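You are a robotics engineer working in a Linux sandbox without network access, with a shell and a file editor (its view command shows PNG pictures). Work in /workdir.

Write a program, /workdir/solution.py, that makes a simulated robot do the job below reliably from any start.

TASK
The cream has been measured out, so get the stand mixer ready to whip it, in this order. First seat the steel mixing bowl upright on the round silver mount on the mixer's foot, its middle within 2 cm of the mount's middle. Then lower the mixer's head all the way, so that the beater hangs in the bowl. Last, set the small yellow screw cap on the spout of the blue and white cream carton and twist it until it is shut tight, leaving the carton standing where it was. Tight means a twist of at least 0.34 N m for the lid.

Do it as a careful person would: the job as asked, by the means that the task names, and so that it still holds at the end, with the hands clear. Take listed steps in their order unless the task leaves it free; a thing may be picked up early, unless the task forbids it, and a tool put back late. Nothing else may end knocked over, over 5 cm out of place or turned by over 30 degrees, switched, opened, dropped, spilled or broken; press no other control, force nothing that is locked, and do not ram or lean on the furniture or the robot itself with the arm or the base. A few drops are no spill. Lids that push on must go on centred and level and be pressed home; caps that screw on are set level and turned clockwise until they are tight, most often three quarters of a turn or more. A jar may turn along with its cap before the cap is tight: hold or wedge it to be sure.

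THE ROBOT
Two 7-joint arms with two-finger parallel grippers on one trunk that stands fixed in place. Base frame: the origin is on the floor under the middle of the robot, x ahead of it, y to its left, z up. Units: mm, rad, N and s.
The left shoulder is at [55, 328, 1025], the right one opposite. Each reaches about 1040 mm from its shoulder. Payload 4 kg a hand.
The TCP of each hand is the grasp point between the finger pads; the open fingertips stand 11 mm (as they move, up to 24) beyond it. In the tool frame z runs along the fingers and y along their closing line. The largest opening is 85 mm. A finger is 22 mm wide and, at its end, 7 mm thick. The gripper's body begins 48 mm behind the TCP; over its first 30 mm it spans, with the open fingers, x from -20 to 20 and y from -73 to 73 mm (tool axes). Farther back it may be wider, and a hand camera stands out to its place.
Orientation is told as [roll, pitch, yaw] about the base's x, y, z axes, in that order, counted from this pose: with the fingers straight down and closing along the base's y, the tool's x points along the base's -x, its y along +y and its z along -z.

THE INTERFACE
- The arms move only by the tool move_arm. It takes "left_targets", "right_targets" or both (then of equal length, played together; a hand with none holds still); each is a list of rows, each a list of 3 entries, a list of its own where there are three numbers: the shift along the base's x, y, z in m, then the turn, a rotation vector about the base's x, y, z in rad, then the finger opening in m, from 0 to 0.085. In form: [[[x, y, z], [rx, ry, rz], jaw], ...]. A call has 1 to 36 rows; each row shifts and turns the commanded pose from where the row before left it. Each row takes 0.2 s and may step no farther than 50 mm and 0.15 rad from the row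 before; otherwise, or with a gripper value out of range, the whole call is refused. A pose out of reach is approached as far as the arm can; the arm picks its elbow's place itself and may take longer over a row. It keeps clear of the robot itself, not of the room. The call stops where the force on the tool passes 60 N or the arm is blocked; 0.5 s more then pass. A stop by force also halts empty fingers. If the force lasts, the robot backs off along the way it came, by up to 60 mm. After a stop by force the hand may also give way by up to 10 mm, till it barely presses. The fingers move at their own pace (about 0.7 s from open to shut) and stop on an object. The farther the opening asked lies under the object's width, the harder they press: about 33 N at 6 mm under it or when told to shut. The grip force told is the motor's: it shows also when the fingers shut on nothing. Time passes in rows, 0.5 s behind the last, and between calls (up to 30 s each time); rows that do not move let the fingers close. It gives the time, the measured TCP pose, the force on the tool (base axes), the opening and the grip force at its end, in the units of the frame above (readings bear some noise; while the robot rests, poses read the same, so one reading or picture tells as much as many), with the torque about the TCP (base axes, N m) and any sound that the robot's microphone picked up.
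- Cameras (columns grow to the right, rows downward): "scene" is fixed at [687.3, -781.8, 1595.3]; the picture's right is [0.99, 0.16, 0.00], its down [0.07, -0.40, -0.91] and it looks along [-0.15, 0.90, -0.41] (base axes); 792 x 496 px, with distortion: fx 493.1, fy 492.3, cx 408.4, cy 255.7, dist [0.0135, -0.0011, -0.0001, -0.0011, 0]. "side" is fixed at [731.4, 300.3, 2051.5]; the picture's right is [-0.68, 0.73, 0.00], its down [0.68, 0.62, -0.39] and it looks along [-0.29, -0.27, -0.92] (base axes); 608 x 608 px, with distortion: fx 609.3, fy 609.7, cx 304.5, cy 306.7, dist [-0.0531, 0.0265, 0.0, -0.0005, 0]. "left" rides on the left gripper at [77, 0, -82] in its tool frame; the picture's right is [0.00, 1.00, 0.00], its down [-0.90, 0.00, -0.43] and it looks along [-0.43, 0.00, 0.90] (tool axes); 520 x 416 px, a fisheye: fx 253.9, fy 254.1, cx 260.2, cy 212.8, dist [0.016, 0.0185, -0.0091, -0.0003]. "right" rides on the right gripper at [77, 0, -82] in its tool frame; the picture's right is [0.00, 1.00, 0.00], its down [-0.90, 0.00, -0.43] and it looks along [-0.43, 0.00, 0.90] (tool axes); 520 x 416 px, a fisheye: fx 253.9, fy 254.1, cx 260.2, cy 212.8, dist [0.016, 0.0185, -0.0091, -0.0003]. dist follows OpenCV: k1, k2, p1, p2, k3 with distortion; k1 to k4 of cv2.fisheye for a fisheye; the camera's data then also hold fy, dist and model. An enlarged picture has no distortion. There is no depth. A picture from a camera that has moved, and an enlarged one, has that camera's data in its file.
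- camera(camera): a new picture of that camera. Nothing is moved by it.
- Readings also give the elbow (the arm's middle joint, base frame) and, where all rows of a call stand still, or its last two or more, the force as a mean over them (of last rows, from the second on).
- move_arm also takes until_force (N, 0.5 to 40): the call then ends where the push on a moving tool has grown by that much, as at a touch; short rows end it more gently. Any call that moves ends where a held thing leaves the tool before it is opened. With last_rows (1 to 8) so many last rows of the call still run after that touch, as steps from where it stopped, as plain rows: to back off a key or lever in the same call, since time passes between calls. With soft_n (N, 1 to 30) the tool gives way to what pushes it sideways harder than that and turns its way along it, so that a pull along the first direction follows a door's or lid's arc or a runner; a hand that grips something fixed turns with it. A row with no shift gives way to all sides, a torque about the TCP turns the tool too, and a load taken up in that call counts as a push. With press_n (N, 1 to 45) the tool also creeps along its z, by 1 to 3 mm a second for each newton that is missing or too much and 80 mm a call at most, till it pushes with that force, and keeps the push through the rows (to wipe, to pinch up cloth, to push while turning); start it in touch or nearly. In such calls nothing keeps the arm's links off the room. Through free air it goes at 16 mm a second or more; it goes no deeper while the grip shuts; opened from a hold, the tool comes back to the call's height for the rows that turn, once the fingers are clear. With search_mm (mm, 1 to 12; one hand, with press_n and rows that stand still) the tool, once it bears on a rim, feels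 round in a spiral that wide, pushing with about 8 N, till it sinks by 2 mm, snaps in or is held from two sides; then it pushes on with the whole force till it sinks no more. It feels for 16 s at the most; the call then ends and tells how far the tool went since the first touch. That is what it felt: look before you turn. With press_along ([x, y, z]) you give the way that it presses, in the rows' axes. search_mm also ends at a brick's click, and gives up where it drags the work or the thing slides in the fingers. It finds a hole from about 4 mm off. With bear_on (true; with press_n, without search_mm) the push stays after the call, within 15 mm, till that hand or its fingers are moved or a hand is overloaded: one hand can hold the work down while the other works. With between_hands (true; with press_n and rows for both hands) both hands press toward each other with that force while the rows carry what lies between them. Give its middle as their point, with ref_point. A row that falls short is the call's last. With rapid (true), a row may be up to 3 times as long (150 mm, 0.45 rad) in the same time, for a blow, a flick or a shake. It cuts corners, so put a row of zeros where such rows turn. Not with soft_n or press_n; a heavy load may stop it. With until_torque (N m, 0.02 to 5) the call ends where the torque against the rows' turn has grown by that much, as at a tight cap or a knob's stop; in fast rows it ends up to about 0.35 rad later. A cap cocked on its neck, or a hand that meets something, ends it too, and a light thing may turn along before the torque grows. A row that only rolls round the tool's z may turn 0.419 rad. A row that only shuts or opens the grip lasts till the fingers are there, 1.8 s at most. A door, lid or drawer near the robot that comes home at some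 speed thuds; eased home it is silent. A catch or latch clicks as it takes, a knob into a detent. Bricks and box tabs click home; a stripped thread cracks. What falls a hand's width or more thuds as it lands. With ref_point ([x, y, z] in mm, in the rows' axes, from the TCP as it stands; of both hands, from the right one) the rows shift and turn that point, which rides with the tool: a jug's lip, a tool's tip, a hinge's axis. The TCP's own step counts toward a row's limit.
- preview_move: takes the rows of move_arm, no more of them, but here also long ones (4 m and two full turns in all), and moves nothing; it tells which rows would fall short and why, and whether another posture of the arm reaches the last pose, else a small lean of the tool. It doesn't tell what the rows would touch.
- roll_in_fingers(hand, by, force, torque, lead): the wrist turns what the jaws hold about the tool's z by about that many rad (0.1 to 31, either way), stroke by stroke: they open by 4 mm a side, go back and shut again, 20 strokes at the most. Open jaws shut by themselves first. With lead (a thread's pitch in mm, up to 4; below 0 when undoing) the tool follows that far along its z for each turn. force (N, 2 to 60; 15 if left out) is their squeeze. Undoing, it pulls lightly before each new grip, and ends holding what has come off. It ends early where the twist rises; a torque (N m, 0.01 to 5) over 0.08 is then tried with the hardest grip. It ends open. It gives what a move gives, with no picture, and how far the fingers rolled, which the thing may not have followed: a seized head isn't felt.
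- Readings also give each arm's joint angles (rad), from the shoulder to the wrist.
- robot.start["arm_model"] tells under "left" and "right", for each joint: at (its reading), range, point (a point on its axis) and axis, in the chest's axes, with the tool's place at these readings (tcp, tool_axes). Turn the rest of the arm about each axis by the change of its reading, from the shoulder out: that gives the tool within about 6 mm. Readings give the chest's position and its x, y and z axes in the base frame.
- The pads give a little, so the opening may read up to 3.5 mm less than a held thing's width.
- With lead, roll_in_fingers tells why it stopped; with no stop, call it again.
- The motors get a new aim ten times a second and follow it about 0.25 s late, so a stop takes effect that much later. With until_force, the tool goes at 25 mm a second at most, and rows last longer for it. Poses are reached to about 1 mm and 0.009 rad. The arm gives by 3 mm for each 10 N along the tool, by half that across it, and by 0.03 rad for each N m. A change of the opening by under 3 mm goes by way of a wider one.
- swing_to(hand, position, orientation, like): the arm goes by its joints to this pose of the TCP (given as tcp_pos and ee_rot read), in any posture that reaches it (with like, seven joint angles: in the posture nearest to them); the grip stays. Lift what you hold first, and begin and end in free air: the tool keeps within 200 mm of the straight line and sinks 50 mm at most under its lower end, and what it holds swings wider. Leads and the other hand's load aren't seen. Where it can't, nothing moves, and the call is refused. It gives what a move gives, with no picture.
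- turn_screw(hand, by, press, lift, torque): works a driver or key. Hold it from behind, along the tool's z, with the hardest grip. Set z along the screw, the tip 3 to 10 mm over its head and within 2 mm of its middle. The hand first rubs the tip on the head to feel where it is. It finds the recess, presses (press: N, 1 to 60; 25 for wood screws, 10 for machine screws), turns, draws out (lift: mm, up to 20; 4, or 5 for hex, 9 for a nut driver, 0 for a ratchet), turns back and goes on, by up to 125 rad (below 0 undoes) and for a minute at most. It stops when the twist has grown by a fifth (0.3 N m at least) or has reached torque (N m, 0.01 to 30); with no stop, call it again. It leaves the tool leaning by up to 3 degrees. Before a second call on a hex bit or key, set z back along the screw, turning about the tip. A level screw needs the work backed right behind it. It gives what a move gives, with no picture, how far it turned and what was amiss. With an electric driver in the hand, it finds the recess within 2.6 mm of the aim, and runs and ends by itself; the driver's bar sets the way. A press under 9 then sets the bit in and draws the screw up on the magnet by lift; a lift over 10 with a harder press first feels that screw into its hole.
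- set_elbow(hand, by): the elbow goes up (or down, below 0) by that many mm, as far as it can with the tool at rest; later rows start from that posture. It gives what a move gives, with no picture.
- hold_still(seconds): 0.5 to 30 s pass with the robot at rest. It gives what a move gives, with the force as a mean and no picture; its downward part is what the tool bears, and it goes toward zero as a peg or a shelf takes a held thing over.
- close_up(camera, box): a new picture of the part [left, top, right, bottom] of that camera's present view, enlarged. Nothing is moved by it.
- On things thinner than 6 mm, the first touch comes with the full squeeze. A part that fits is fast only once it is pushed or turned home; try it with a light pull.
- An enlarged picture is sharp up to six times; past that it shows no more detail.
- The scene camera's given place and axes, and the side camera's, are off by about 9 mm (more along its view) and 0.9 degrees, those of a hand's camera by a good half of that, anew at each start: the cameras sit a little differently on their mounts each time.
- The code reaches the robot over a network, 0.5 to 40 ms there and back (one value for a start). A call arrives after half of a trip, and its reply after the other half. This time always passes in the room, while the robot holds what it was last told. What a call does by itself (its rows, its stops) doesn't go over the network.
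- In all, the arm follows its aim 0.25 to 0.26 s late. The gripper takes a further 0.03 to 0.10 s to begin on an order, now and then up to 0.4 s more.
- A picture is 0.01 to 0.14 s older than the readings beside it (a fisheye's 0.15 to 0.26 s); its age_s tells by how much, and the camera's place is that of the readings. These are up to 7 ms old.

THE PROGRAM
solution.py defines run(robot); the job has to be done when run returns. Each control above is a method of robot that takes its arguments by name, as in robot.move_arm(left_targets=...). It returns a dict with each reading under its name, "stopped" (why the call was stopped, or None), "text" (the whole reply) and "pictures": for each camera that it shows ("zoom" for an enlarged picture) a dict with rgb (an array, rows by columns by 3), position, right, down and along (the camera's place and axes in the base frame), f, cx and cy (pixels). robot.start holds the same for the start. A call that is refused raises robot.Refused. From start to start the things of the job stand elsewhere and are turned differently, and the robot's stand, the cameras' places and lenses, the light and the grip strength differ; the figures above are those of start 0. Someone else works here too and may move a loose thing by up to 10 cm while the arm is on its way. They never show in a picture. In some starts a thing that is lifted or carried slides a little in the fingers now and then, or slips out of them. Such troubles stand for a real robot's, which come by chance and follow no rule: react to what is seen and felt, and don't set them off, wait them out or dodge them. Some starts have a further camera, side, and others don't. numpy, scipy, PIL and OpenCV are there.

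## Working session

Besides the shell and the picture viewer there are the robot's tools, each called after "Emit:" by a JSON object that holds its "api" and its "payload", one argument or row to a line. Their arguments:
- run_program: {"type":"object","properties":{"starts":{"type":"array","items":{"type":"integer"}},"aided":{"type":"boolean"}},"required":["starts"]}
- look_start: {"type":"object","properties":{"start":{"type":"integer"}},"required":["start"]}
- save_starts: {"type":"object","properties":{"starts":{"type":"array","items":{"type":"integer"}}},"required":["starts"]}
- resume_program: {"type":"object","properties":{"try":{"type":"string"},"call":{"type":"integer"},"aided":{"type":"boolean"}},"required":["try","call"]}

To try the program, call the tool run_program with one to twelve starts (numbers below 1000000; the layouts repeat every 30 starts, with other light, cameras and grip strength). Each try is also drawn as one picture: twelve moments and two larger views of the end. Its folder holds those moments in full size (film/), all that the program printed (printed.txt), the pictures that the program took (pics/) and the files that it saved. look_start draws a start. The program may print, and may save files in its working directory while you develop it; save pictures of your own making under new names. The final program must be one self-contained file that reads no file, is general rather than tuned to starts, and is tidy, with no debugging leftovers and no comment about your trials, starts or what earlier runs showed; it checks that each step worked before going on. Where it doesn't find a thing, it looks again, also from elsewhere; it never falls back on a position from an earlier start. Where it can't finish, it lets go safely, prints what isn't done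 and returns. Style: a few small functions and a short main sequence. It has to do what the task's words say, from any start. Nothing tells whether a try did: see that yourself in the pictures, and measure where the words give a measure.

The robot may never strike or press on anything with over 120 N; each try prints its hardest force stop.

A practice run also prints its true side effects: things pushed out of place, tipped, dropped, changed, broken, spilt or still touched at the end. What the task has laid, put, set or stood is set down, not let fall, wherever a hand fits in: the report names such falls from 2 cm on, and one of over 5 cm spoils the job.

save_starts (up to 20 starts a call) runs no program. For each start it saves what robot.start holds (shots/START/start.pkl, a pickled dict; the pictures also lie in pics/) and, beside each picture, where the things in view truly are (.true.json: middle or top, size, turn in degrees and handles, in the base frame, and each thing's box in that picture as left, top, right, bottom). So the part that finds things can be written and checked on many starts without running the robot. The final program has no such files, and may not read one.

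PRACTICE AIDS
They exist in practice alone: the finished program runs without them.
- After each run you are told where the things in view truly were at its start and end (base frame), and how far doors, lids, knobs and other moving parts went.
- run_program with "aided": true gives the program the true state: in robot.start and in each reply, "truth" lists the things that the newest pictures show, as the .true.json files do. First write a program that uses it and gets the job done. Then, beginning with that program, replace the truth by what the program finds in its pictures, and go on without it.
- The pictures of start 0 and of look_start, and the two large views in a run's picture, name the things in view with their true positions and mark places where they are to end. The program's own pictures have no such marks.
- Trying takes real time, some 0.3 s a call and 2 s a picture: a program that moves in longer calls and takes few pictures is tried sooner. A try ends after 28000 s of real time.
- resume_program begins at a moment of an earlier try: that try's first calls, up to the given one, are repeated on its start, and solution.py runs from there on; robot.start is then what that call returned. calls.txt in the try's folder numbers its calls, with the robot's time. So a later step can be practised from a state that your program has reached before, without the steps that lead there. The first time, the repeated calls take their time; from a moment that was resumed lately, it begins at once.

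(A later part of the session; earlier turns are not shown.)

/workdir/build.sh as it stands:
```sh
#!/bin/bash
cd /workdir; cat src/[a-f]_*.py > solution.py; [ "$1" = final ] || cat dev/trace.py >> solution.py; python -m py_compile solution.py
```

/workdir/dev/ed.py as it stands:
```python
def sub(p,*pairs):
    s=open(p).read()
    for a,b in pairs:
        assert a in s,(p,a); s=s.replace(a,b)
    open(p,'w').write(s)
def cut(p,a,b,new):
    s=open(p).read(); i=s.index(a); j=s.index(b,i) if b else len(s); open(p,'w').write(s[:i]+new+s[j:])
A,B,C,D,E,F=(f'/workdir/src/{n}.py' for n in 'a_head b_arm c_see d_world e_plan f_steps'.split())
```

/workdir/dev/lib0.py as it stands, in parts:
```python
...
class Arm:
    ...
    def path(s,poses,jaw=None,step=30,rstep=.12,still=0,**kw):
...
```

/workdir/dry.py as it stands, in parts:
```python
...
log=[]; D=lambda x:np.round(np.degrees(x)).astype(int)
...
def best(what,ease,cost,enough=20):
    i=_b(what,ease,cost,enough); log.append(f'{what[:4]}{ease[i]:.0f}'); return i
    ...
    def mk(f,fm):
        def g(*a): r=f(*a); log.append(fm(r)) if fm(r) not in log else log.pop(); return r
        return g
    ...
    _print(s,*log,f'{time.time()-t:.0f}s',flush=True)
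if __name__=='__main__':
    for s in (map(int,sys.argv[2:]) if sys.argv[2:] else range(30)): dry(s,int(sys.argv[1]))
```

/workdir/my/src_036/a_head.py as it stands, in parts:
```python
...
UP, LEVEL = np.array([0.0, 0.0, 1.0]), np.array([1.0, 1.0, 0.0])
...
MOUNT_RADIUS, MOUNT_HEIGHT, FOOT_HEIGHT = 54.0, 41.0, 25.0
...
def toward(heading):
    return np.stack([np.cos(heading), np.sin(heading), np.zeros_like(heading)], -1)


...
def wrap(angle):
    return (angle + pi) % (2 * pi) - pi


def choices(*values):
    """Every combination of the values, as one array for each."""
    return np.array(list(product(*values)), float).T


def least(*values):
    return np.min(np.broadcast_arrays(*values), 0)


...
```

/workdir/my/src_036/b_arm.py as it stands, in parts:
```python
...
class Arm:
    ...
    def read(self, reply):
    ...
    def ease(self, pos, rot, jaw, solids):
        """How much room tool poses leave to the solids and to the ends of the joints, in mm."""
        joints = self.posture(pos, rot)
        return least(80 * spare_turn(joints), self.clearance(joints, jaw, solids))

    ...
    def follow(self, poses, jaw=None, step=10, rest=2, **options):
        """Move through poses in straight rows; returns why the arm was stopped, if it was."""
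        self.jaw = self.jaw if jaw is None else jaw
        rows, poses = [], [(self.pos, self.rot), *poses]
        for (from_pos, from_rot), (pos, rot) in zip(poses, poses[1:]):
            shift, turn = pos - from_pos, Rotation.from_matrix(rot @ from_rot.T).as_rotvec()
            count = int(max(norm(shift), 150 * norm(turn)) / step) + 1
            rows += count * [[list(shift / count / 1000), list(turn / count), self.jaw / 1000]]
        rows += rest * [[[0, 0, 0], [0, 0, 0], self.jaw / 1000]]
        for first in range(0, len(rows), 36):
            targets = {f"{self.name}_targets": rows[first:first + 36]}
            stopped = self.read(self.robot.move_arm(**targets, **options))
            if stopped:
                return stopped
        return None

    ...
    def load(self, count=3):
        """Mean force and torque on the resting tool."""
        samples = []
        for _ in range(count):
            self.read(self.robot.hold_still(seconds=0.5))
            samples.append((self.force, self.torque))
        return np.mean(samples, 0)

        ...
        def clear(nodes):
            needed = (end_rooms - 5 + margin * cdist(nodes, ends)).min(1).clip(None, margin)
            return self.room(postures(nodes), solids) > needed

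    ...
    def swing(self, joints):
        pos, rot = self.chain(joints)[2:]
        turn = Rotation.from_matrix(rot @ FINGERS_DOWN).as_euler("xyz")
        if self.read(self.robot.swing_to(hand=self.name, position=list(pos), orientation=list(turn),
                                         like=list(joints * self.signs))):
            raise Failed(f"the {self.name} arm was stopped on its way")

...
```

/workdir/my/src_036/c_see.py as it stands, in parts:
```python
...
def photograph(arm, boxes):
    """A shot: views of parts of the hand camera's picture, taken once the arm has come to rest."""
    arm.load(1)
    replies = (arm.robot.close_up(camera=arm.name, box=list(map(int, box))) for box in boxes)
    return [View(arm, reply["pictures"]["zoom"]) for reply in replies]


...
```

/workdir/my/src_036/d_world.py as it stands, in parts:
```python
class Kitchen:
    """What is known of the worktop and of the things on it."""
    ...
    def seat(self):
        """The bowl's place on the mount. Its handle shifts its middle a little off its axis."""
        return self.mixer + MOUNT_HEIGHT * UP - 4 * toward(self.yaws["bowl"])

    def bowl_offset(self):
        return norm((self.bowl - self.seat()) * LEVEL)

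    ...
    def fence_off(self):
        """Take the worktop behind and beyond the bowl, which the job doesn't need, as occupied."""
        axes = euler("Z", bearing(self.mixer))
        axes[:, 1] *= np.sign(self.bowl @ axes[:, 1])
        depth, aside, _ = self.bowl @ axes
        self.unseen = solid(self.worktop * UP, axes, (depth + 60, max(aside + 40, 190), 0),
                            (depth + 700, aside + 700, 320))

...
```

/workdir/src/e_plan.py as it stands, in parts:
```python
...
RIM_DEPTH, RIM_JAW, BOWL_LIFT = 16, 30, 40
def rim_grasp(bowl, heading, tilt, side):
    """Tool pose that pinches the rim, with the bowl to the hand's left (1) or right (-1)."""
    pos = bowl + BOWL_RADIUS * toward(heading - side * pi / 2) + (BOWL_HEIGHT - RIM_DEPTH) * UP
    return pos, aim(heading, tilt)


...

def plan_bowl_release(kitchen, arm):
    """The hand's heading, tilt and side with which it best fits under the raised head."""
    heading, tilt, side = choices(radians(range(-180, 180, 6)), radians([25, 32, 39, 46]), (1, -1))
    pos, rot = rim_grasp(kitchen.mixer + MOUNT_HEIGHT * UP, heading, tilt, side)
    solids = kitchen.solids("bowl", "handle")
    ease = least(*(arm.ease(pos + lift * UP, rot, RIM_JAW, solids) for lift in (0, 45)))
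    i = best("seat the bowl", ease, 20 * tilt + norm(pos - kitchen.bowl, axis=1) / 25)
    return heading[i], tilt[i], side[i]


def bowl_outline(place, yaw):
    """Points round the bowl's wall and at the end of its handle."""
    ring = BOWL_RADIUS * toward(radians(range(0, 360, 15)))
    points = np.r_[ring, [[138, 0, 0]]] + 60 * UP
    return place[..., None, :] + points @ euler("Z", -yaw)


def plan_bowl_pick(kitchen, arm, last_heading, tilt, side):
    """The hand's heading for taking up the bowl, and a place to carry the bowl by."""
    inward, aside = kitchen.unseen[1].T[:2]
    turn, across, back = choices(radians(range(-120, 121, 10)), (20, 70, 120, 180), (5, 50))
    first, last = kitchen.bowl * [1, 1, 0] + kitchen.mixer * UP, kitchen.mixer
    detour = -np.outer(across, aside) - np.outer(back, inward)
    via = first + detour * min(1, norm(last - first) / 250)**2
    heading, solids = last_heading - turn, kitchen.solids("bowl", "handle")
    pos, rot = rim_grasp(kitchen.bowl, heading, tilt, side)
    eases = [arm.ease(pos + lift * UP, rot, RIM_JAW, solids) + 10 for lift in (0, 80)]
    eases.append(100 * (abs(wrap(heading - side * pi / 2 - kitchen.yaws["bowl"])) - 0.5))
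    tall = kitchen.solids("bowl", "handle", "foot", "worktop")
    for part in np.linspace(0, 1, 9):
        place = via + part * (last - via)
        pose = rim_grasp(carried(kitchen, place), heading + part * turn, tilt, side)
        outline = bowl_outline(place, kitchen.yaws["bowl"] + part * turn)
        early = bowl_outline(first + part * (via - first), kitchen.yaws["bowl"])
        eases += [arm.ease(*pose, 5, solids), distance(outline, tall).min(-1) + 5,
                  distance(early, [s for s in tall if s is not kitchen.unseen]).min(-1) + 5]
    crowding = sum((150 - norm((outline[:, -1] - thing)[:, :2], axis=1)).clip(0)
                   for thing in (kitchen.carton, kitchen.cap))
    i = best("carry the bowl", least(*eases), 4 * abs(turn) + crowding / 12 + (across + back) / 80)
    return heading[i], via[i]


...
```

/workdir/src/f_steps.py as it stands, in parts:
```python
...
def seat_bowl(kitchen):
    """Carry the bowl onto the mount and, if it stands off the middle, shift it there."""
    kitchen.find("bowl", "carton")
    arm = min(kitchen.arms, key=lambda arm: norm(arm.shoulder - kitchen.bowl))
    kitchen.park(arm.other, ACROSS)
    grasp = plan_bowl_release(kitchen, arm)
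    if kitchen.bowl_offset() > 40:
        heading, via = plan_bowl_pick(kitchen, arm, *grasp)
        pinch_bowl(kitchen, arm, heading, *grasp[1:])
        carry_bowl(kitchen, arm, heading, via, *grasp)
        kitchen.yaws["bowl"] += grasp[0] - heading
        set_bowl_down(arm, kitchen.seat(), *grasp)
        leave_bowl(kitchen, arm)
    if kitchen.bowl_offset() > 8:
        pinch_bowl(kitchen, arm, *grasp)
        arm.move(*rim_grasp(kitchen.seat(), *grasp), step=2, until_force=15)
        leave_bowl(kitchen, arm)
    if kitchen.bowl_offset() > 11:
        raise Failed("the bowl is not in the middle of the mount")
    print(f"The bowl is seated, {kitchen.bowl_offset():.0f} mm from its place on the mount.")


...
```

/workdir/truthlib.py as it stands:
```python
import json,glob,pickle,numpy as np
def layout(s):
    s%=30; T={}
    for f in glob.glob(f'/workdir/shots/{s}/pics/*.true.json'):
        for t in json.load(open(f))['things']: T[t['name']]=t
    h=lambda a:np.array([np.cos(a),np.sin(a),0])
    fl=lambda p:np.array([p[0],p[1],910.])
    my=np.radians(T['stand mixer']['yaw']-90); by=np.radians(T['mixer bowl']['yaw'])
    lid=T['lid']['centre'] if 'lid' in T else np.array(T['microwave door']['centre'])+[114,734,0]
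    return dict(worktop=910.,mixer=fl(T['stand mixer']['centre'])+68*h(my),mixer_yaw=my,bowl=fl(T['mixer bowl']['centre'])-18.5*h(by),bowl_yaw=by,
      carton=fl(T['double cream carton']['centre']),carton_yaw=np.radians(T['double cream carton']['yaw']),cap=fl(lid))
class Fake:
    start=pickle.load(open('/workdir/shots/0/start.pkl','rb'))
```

View /workdir/runs/039_start314/film.png

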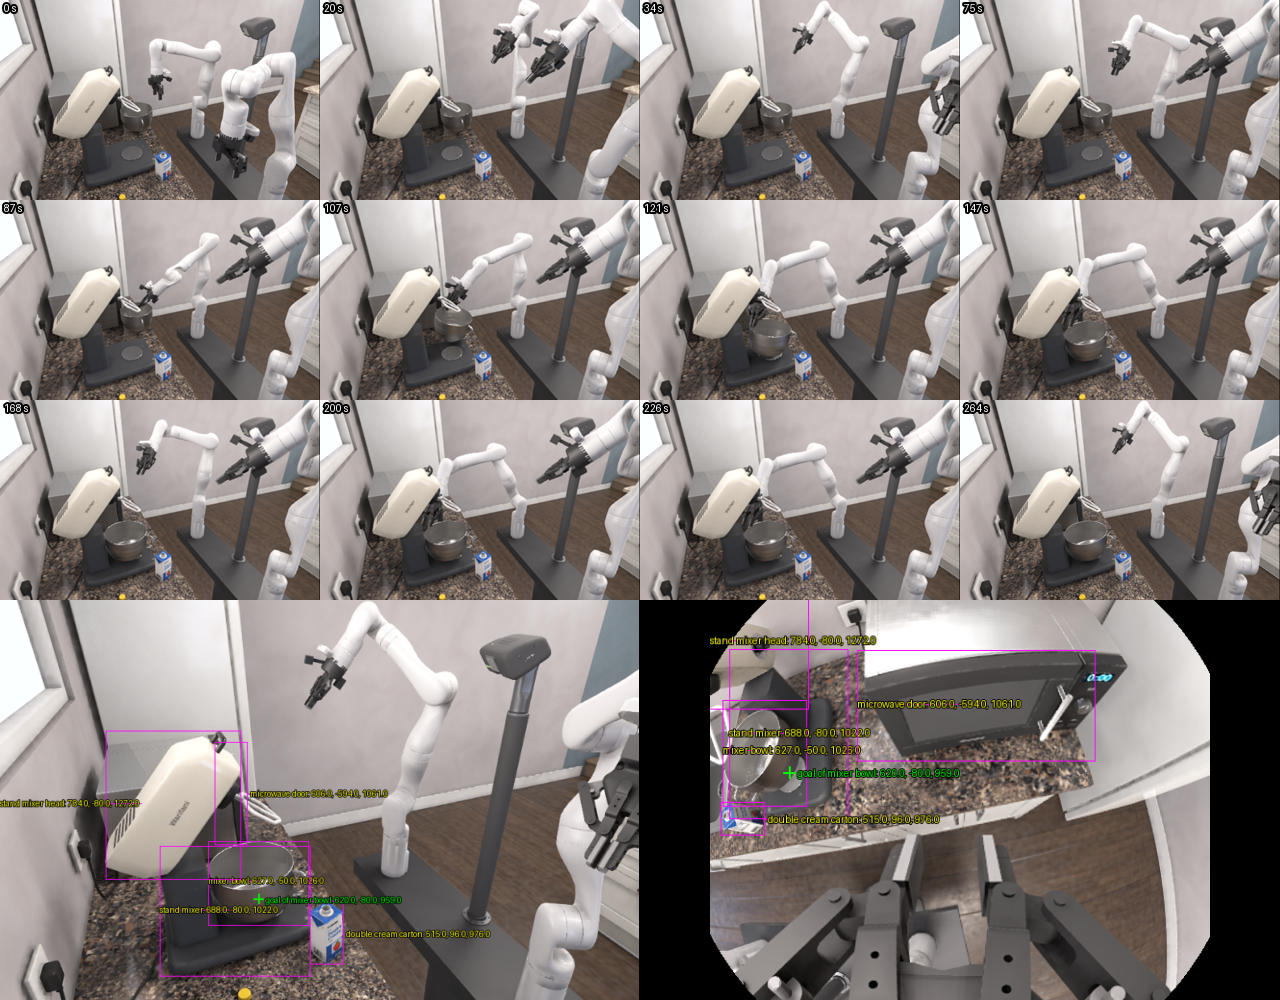

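```bash
cd /workdir && sed -n 44,100p runs/039_start314/calls.txt | sed 's/ s / /; s/move_arm/m/; s/swing_to/sw/; s/hold_still/h/; s/close_up/c/' | tr '\n' ';'; ./build.sh
```

```text
44 74.6 sw;45 76.7 sw;46 78.8 sw;47 81.0 sw;48 82.0 h;49 82.0 c;50 84.8 m;51 87.5 m;52 89.0 m;53 91.5 m;54 92.7 m;55 94.9 m;56 97.5 m;57 100.2 m;58 103.8 m;59 106.8 m;60 109.8 m;61 113.0 m;62 116.5 m;63 118.6 m;64 121.3 m;65 125.9 m;66 128.6 m;67 130.9 m;68 134.3 m;69 137.3 sw;70 138.3 h;71 138.3 c;72 139.4 m;73 141.8 sw;74 143.8 sw;75 146.9 m;76 148.0 m;77 150.2 sw;78 153.6 m;79 157.1 sw;80 159.6 sw;81 160.6 h;82 160.7 c;83 161.7 h;84 161.7 c;85 164.1 sw;86 165.3 m;87 167.8 sw;88 170.1 sw;89 173.2 m;90 174.2 m;91 176.4 sw;92 179.7 m;93 182.2 sw;94 184.6 sw;95 185.6 h;96 185.7 c;97 186.7 h;98 186.7 c;99 189.1 sw;100 190.3 m;
```

```bash
cd /workdir && python - <<'E'
exec(open('dev/ed.py').read())
cut(E,'def plan_bowl_release(','def bowl_outline','''def handle_room(kitchen, heading, side):
    """Room along the rim between a pinch and the bowl's handle."""
    return 100 * (abs(wrap(heading - side * pi / 2 - kitchen.yaws["bowl"])) - 0.5)


def plan_bowl_release(kitchen, arm, regrip=False):
    """The hand's heading, tilt and side with which it best fits under the raised head.

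    For a regrip, it has to fit there as well where the bowl stands now.
    """
    heading, tilt, side = choices(radians(range(-180, 180, 6)), radians([25, 32, 39, 46]), (1, -1))
    solids, mount = kitchen.solids("bowl", "handle"), kitchen.mixer + MOUNT_HEIGHT * UP
    eases = [handle_room(kitchen, heading, side)] if regrip else []
    for place in (kitchen.bowl, mount) if regrip else (mount,):
        pos, rot = rim_grasp(place, heading, tilt, side)
        eases += [arm.ease(pos + lift * UP, rot, RIM_JAW, solids) for lift in (0, 45)]
    i = best("seat the bowl", least(*eases), 20 * tilt + norm(pos - kitchen.bowl, axis=1) / 25)
    return heading[i], tilt[i], side[i]


''')
sub(E,('''eases.append(100 * (abs(wrap(heading - side * pi / 2 - kitchen.yaws["bowl"])) - 0.5))''','eases.append(handle_room(kitchen, heading, side))'))
sub(F,('''    if kitchen.bowl_offset() > 8:
''','''    if kitchen.bowl_offset() > 8:
        grasp = plan_bowl_release(kitchen, arm, regrip=True)
'''))
sub('dry.py',("def g(*a): r=f(*a);","def g(*a,**k): r=f(*a,**k);"))
E
cat > /tmp/p.py <<'E'
import sys; sys.path.insert(0,'.'); sys.argv=['x']
src=open('dry.py').read().replace("__name__=='__main__'","0"); exec(src); print=_print
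for s in (0,1,2,5,8,11,12,14,16,17,21,26,28,29):
    K=k=Kitchen(Fake); L=layout(s); k.__dict__.update(L); k.yaws={n:L[n+'_yaw'] for n in('mixer','bowl','carton')}; k.fence_off()
    arm=min(k.arms,key=lambda a:norm(a.shoulder-k.bowl)); g=plan_bowl_release(k,arm); h,_=plan_bowl_pick(k,arm,*g); k.yaws['bowl']+=g[0]-h; o=[]
    for d in range(0,360,45):
        k.bowl=k.seat()+30*toward(g[0]+radians(d)); log.clear(); r=plan_bowl_release(k,arm,regrip=True); o.append(f'{log[0][4:]}@{D(r[0])},{D(r[1])}{"+-"[int(r[2]<0)]}')
    print(s,*o)
E
python /tmp/p.py; ./build.sh
```

```text
0 8@-12,46- 8@-12,46- 8@-18,46- 14@48,46+ 14@48,46+ 14@48,46+ 14@48,46+ 13@36,46+
1 14@0,46- 14@0,46- 14@0,46- 14@90,46+ 14@90,46+ 14@90,46+ 14@90,46+ 12@78,46+
2 11@-30,46- 11@-30,46- 13@-36,46- 14@48,46+ 14@48,46+ 14@48,46+ 14@48,46+ 12@36,46+
5 9@-12,46- 9@-12,46- 11@-18,46- 13@54,46+ 14@54,46+ 14@54,46+ 14@54,46+ 12@42,46+
8 3@6,46- 3@6,46- 5@0,46- 14@48,46+ 14@48,46+ 14@48,46+ 14@48,46+ 12@36,46+
11 7@-12,46- 8@-12,46- 8@-18,46- 14@48,46+ 14@48,46+ 14@48,46+ 14@48,46+ 11@30,46+
12 7@-6,46- 7@-6,46- 8@-12,46- 14@48,46+ 14@48,46+ 14@48,46+ 14@48,46+ 13@36,46+
14 11@-30,46- 11@-30,46- 13@-36,46- 14@48,46+ 14@48,46+ 14@48,46+ 14@48,46+ 11@-30,46-
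16 2@30,46- 13@36,46- 14@24,46- 14@24,46- 14@24,46- 12@24,46- 0@-36,46+ -1@-6,46+
17 3@42,46- 13@48,46- 14@42,46- 14@42,46- 14@42,46- 13@36,46- 2@60,46- -1@6,46+
21 4@0,46- 4@0,46- 7@-6,46- 14@48,46+ 14@48,46+ 14@48,46+ 14@48,46+ 11@30,46+
26 3@42,46- 13@48,46- 14@42,46- 14@42,46- 14@42,46- 13@36,46- 3@60,46- -1@6,46+
28 5@-48,46+ -1@-6,46+ -4@42,46- 8@-66,46+ 14@48,46- 14@-66,46+ 14@-66,46+ 14@-66,46+
29 5@-36,46+ -2@0,46+ -1@42,46- 10@54,46- 14@48,46- 14@42,46- 13@-60,46+ 13@-60,46+
```

Emit:
{"api": "run_program", "payload": {
  "starts": [314,312,306],
  "aided": true
}}

```text
start 314: the program ran to its end; ended at 503 s after 300 calls; force stops 0; side effects: none; picture: runs/040_start314/film.png
truly, at the start (base frame, mm): mixer bowl middle [515.0, -323.0, 985.0], turned 90.0 degrees; stand mixer middle [688.0, -80.0, 1022.0], turned -90.0 degrees; stand mixer head middle [784.0, -80.0, 1272.0], turned to 50.0 degrees (shut 0.0, open 50.0); double cream carton middle [515.0, 96.0, 976.0], turned -158.0 degrees; microwave door middle [606.0, -594.0, 1061.0], turned to 0.0 degrees (shut 0.0, open 100.0); stand mixer beater middle [614.0, -80.0, 1234.0], turned to 0.0 degrees (shut 0.0, open 180.0)
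truly, at the end (base frame, mm): mixer bowl middle [605.0, -67.0, 1026.0], turned 163.0 degrees; stand mixer middle [688.0, -80.0, 1022.0], turned -90.0 degrees; stand mixer head middle [699.0, -80.0, 1196.0], turned to -0.0 degrees (shut 0.0, open 50.0); double cream carton middle [515.0, 95.0, 976.0], turned -157.0 degrees; microwave door middle [606.0, -594.0, 1061.0], turned to 0.0 degrees (shut 0.0, open 100.0)
truly, parts that move: stand mixer head turns from 0 (shut) to 50 (open) degrees: 50 at the start, -0 to 50 on the way, -0 at the end; microwave door turns from 0 (shut) to 100 (open) degrees: 0 at the start, 0 to 0 on the way, 0 at the end; stand mixer beater turns from 0 (shut) to 180 (open) degrees: 0 at the start, 0 to 0 on the way, 0 at the end; microwave time dial turns from 0 (shut) to 330 (open) degrees: -0 at the start, -0 to -0 on the way, -0 at the end; microwave turntable turns from 0 (shut) to 90 (open) degrees: 0 at the start, 0 to 0 on the way, 0 at the end; microwave stop button slides from 0 (shut) to 2 (open) mm: -0 at the start, -0 to -0 on the way, -0 at the end; stand mixer speed dial turns from 0 (shut) to 120 (open) degrees: 0 at the start, 0 to 0 on the way, 0 at the end; tap spout turns from 0 (shut) to 60 (open) degrees: 0 at the start, 0 to 0 on the way, 0 at the end
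The bowl is seated, 8 mm from its place on the mount.
The head is down.
The cap is tight: 0.51 N m after 265 degrees.

start 312: the program ran to its end; ended at 666 s after 382 calls; force stops 0; side effects: none; picture: runs/040_start312/film.png
truly, at the start (base frame, mm): mixer bowl middle [615.0, -273.0, 985.0], turned 90.0 degrees; stand mixer middle [788.0, -30.0, 1022.0], turned -90.0 degrees; stand mixer head middle [884.0, -30.0, 1272.0], turned to 50.0 degrees (shut 0.0, open 50.0); double cream carton middle [683.0, 263.0, 976.0], turned -63.0 degrees; microwave door middle [706.0, -544.0, 1061.0], turned to 0.0 degrees (shut 0.0, open 100.0)
truly, at the end (base frame, mm): mixer bowl middle [707.0, -23.0, 1026.0], turned 133.0 degrees; stand mixer middle [788.0, -30.0, 1022.0], turned -90.0 degrees; stand mixer head middle [799.0, -30.0, 1196.0], turned to -0.0 degrees (shut 0.0, open 50.0); double cream carton middle [692.0, 278.0, 977.0], turned -66.0 degrees
truly, parts that move: stand mixer head turns from 0 (shut) to 50 (open) degrees: 50 at the start, -0 to 50 on the way, -0 at the end; microwave door turns from 0 (shut) to 100 (open) degrees: 0 at the start, 0 to 0 on the way, 0 at the end; stand mixer beater turns from 0 (shut) to 180 (open) degrees: 0 at the start, 0 to 0 on the way, 0 at the end; microwave turntable turns from 0 (shut) to 90 (open) degrees: 0 at the start, 0 to 0 on the way, 0 at the end; microwave time dial turns from 0 (shut) to 330 (open) degrees: -0 at the start, -0 to -0 on the way, -0 at the end; microwave stop button slides from 0 (shut) to 2 (open) mm: -0 at the start, -0 to -0 on the way, -0 at the end; stand mixer speed dial turns from 0 (shut) to 120 (open) degrees: 0 at the start, 0 to 0 on the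 way, 0 at the end; microwave start button slides from 0 (shut) to 2 (open) mm: -0 at the start, -0 to -0 on the way, -0 at the end
The bowl is seated, 4 mm from its place on the mount.
The head is down.
Trouble: the cap did not go onto the spout
The cap is tight: 0.53 N m after 265 degrees.

start 306: the program ran to its end; ended at 461 s after 272 calls; force stops 0; side effects: none; picture: runs/040_start306/film.png
truly, at the start (base frame, mm): mixer bowl middle [565.0, -273.0, 985.0], turned 90.0 degrees; stand mixer middle [738.0, -30.0, 1022.0], turned -90.0 degrees; stand mixer head middle [834.0, -30.0, 1272.0], turned to 50.0 degrees (shut 0.0, open 50.0); double cream carton middle [657.0, 221.0, 976.0], turned 156.0 degrees; microwave door middle [656.0, -544.0, 1061.0], turned to 0.0 degrees (shut 0.0, open 100.0); stand mixer beater middle [664.0, -30.0, 1234.0], turned to 0.0 degrees (shut 0.0, open 180.0)
truly, at the end (base frame, mm): mixer bowl middle [659.0, -23.0, 1026.0], turned 131.0 degrees; stand mixer middle [738.0, -30.0, 1022.0], turned -90.0 degrees; stand mixer head middle [749.0, -30.0, 1196.0], turned to -0.0 degrees (shut 0.0, open 50.0); double cream carton middle [657.0, 221.0, 976.0], turned 157.0 degrees
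truly, parts that move: stand mixer head turns from 0 (shut) to 50 (open) degrees: 50 at the start, -0 to 50 on the way, -0 at the end; microwave door turns from 0 (shut) to 100 (open) degrees: 0 at the start, 0 to 0 on the way, 0 at the end; stand mixer beater turns from 0 (shut) to 180 (open) degrees: 0 at the start, 0 to 0 on the way, 0 at the end; microwave turntable turns from 0 (shut) to 90 (open) degrees: 0 at the start, 0 to 0 on the way, 0 at the end; microwave time dial turns from 0 (shut) to 330 (open) degrees: -0 at the start, -0 to -0 on the way, -0 at the end; microwave stop button slides from 0 (shut) to 2 (open) mm: -0 at the start, -0 to -0 on the way, -0 at the end; stand mixer speed dial turns from 0 (shut) to 120 (open) degrees: 0 at the start, 0 to 0 on the way, 0 at the end; microwave start button slides from 0 (shut) to 2 (open) mm: -0 at the start, -0 to -0 on the way, -0 at the end
The bowl is seated, 4 mm from its place on the mount.
The head is down.
The cap is tight: 0.51 N m after 265 degrees.
```

```bash
cd /workdir && sh() { sed 's/stopped in row \([0-9]*\).*/STOP \1/; s/\/glide\/move//; s/fetch_cap\///' | cut -c1-${1:-150}; }; grep "pinch_bowl/grip\|carry_bowl\|set_bowl\|FAILED\|leave_bowl/g\|see bowl r" runs/040_start314/trace.txt | sh | tail -22; echo; sed -n '/plan_cap/,/FAILED/p' runs/040_start312/trace.txt | sed '/FAILED/q' | grep -v "travel\| 0.[234][0-9] \[" | sh 160; grep -h REFUSED runs/0[34]*/trace.txt | cut -c1-220 | tail -5
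```

```text
#52 87.9 r pinch_bowl/grip [ 464.8 -425.6 1044.2] F[1.4 0.5 0.9] T[0.18, -0.04, -0.04] o6.9 g38.0
#53 90.5 r carry_bowl [ 463.1 -427.  1084.4] F[ 0.3 -0.3 -7.6] T[-0.63, 0.35, -0.01] o7.3 g37.6
#54 91.6 r carry_bowl [ 464.3 -426.5 1083.8] F[ 0.5 -1.2 -7.7] T[-0.6, 0.34, -0.01] o7.3 g37.8
#55 95.5 r carry_bowl [ 465.3 -356.2 1108.4] F[ 0.2  0.6 -7. ] T[-0.63, 0.37, -0.01] o7.3 g37.8
#56 98.3 r carry_bowl [ 502.5 -333.2 1125.1] F[-0.7 -0.4 -7.7] T[-0.68, 0.21, 0.0] o7.3 g38.1
#57 101.8 r carry_bowl [ 542.8 -307.3 1125.8] F[ 0.   0.4 -6.6] T[-0.73, 0.03, 0.04] o7.3 g38.6
#58 104.8 r carry_bowl [ 582.4 -272.1 1124.8] F[-0.6 -0.4 -7.5] T[-0.74, -0.13, -0.04] o7.3 g37.7
#59 107.8 r carry_bowl [ 620.8 -235.8 1124.8] F[ 0.4  0.  -7.7] T[-0.65, -0.24, -0.01] o7.3 g37.6
#60 111.8 r carry_bowl [ 657.  -194.  1124.2] F[ 0.3 -0.5 -6.9] T[-0.62, -0.38, -0.01] o7.3 g37.7
#61 115.1 r carry_bowl [ 691.9 -146.8 1125.9] F[-0.3  0.  -7.3] T[-0.46, -0.51, 0.0] o7.3 g37.8
#62 117.3 r set_bowl_down/touch_down/move [ 691.4 -147.8 1111.7] F[-0.4  0.  -8.4] T[-0.48, -0.53, 0.03] o6.9 g37.6 STOP 9
#63 119.2 r set_bowl_down [ 686.5 -136.8 1116.9] F[-0.3  0.  -8.2] T[-0.51, -0.49, -0.03] o6.9 g37.3
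#64 123.8 r set_bowl_down [ 695.7 -148.9 1090.7] F[ 1.2 -2.6  3.3] T[-0.28, 0.16, 0.05] o5.5 g36.7
#65 126.3 r leave_bowl/grip [ 694.3 -148.3 1090.2] F[ 0.  -0.5  0.1] T[-0.02, 0.04, 0.02] o30.0 g0.0
#66 128.8 r leave_bowl [ 694.2 -146.9 1124.8] F[ 0.3 -0.8  0.9] T[-0.01, 0.01, 0.0] o30.0 g0.1
   see bowl r 0.66 [633.9 -72.7 950.9] 0 err[ 0.2 -0.6] true z1026.0 yaw164.0 tilt0
#71 137.6 r pinch_bowl/grip [ 352.9 -235.  1421.2] F[ 0.1  0.9 -0.5] T[-0.03, -0.01, -0.02] o30.0 g0.1
#79 156.1 r pinch_bowl/grip [ 684.2   12.9 1085.7] F[ 0.3 -2.3  2.6] T[-0.19, 0.12, 0.12] o6.6 g38.2
#81 160.8 r leave_bowl/grip [ 671.7    8.  1086.2] F[ 0.6  0.3 -0.2] T[0.02, 0.0, 0.01] o30.0 g0.1
#82 163.5 r leave_bowl [ 669.5    6.4 1127.6] F[-0.4 -0.2  0.2] T[0.01, -0.01, 0.0] o30.0 g0.1
   see bowl r 0.72 [621.9 -72.7 950.9] 0 err[-0.8 -0.3] true z1026.0 yaw163.0 tilt0
   see bowl r 0.71 [621.9 -72.7 950.9] 0 err[-0.8 -0.3] true z1026.0 yaw163.0 tilt0

   plan_cap left 10.0 twist [20. 60. 70.] hold [24. 82.] 60.0
#130 245.7 l grip [ 318.4  497.2 1378.4] F[-0.1 -0.6  0.2] T[0.0, 0.01, 0.01] o37.5 g0.0
#131 247.4 r grip [ 317.8 -497.  1378.6] F[ 0.  -0.8  0.3] T[0.01, -0.02, 0.01] o85.4 g0.1
#139 265.0 l take_cap/grip [ 318.3  497.2 1378.4] F[-0.5 -0.5  0.2] T[0.01, -0.01, 0.02] o37.7 g0.0
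   see cap l 0.79 [821.6 190.  910.3] 0 err[1.6 0. ] true z915.0 yaw90.0 tilt0
#145 274.3 l take_cap/glide [818.  190.  953.3] F[-0.3  0.1 -0.6] T[-0.02, 0.03, -0.01] o37.8 g0.0
   see cap l 0.77 [820.4 190.4 910.3] 0 err[0.4 0.4] true z915.0 yaw90.0 tilt0
#148 276.5 l take_cap/move [818.1 189.9 950.4] F[-0.4  0.9 -0.3] T[0.0, 0.01, -0.01] o37.8 g0.0
#149 279.3 l take_cap/touch_down [817.7 189.5 935. ] F[-0.2  0.1  1. ] T[0.0, -0.03, -0.03] o37.8 g0.0 STOP 12
#150 280.4 l take_cap/move [818.2 190.3 938.5] F[ 0.2 -0.1  0.4] T[0.03, -0.01, -0.03] o37.9 g0.1
#151 281.8 l take_cap/grip [818.2 190.3 938.4] F[ 0.1 -0.3  0.1] T[-0.02, -0.01, 0.04] o26.9 g31.7
#152 284.4 l take_cap/glide [818.  189.4 981.5] F[-0.1  0.3 -0.1] T[0.0, 0.02, -0.01] o26.9 g32.2
#153 289.2 l carry_cap/glide [ 742.3  200.5 1032.6] F[-0.5  0.3  0.7] T[-0.01, 0.02, 0.01] o26.9 g31.8
#154 294.3 l carry_cap/glide [ 673.1  250.  1095.3] F[ 0.   0.2 -0.4] T[0.02, 0.0, 0.02] o26.9 g31.8
   see carton l 0.87 [691.6 282.4 910.3] 10 err[-1.4  1.4] true z976.0 yaw-78.0 tilt0
#157 297.3 r hold_carton/glide [638.  257.3 979. ] F[-0.5  0.3  0.1] T[-0.04, -0.01, 0.02] o85.4 g0.1
   see carton l 0.89 [692.  281.6 910.3] 10 err[-1.   0.6] true z976.0 yaw-78.0 tilt0
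#160 301.7 r hold_carton/glide [692.5 282.  969.9] F[ 1.1 -0.3 -0.3] T[0.01, 0.01, 0.0] o85.4 g0.1
   see carton  0.00 [680.4 269.6 910.3] -40 err[-12.6 -11.4] true z976.0 yaw-78.0 tilt0
   see carton l 0.88 [692.4 281.6 910.3] 10 err[-0.6  0.6] true z976.0 yaw-78.0 tilt0
#163 304.4 r hold_carton/grip [692.8 281.7 970.4] F[-0.4 -2.6  1.8] T[-0.06, 0.02, -0.01] o60.7 g31.3
   see carton  0.00 [680.4 269.6 910.3] -40 err[-12.6 -12.4] true z977.0 yaw-78.0 tilt1
   see carton l 0.86 [692.4 283.6 910.3] 10 err[-0.6  1.6] true z977.0 yaw-78.0 tilt1
#166 307.2 l set_cap/move [ 687.7  276.1 1083.1] F[-0.2  0.   0. ] T[-0.03, 0.0, 0.01] o26.9 g31.9
#167 309.4 l set_cap/touch_down [ 687.1  275.8 1071.4] F[-0.4  0.3  1.3] T[-0.01, -0.01, 0.02] o26.9 g31.7 STOP 9
   see cap l 0.84 [ 686.6  277.6 1043.3] 0 err[-1.4  0.6] true z1049.0 yaw139.0 tilt0
#170 311.6 l set_cap/move [ 687.8  275.6 1075.5] F[-0.7 -0.3  0.3] T[0.0, 0.02, -0.03] o26.9 g31.8
#171 312.7 l set_cap/move [ 692.   282.7 1075. ] F[ 0.4 -0.4 -0.5] T[0.02, -0.04, 0.03] o26.9 g32.1
#172 313.8 l set_cap/move [ 692.3  283.5 1075. ] F[ 0.5 -0.3  0.3] T[-0.02, 0.01, -0.01] o26.9 g31.6
#173 315.2 l set_cap/touch_down [ 692.2  283.7 1071.7] F[ 0.6 -0.5  1.1] T[0.02, 0.01, 0.01] o26.9 g31.8 STOP 4
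#174 332.4 l set_cap [ 693.3  287.6 1071.6] F[-1.6 -1.8  5.2] T[-0.11, -0.01, -0.02] o26.9 g31.9 the left tool went since the first touch: [1.3, 3.8, 0.3]
!! FAILED the cap did not go onto the spout
#102 swing_to REFUSED it found no way there; nothing moved {'position': [696.83, -200.3, 1500.33], 'like': [0.27, 0.07, 0.05, 1.44, -0.7, -0.08, 0.76]}
#192 swing_to REFUSED it found no way there; nothing moved {'position': [586.88, 120.59, 1445.16], 'like': [0.58, 0.21, -0.13, 1.58, 0.08, -0.45, 0.24]}
#185 swing_to REFUSED it found no way there; nothing moved {'position': [747.71, -174.17, 1484.47], 'like': [0.05, 0.27, 0.03, 1.01, -0.88, 0.6, 0.79]}
#122 swing_to REFUSED it found no way there; nothing moved {'position': [592.79, -112.12, 1483.36], 'like': [0.23, -0.11, -0.11, 1.58, -0.71, 0.08, 0.34]}
#124 swing_to REFUSED it found no way there; nothing moved {'position': [476.74, 36.41, 1385.19], 'like': [0.81, -0.1, -0.05, 2.02, -0.47, -0.58, 0.3]}
```

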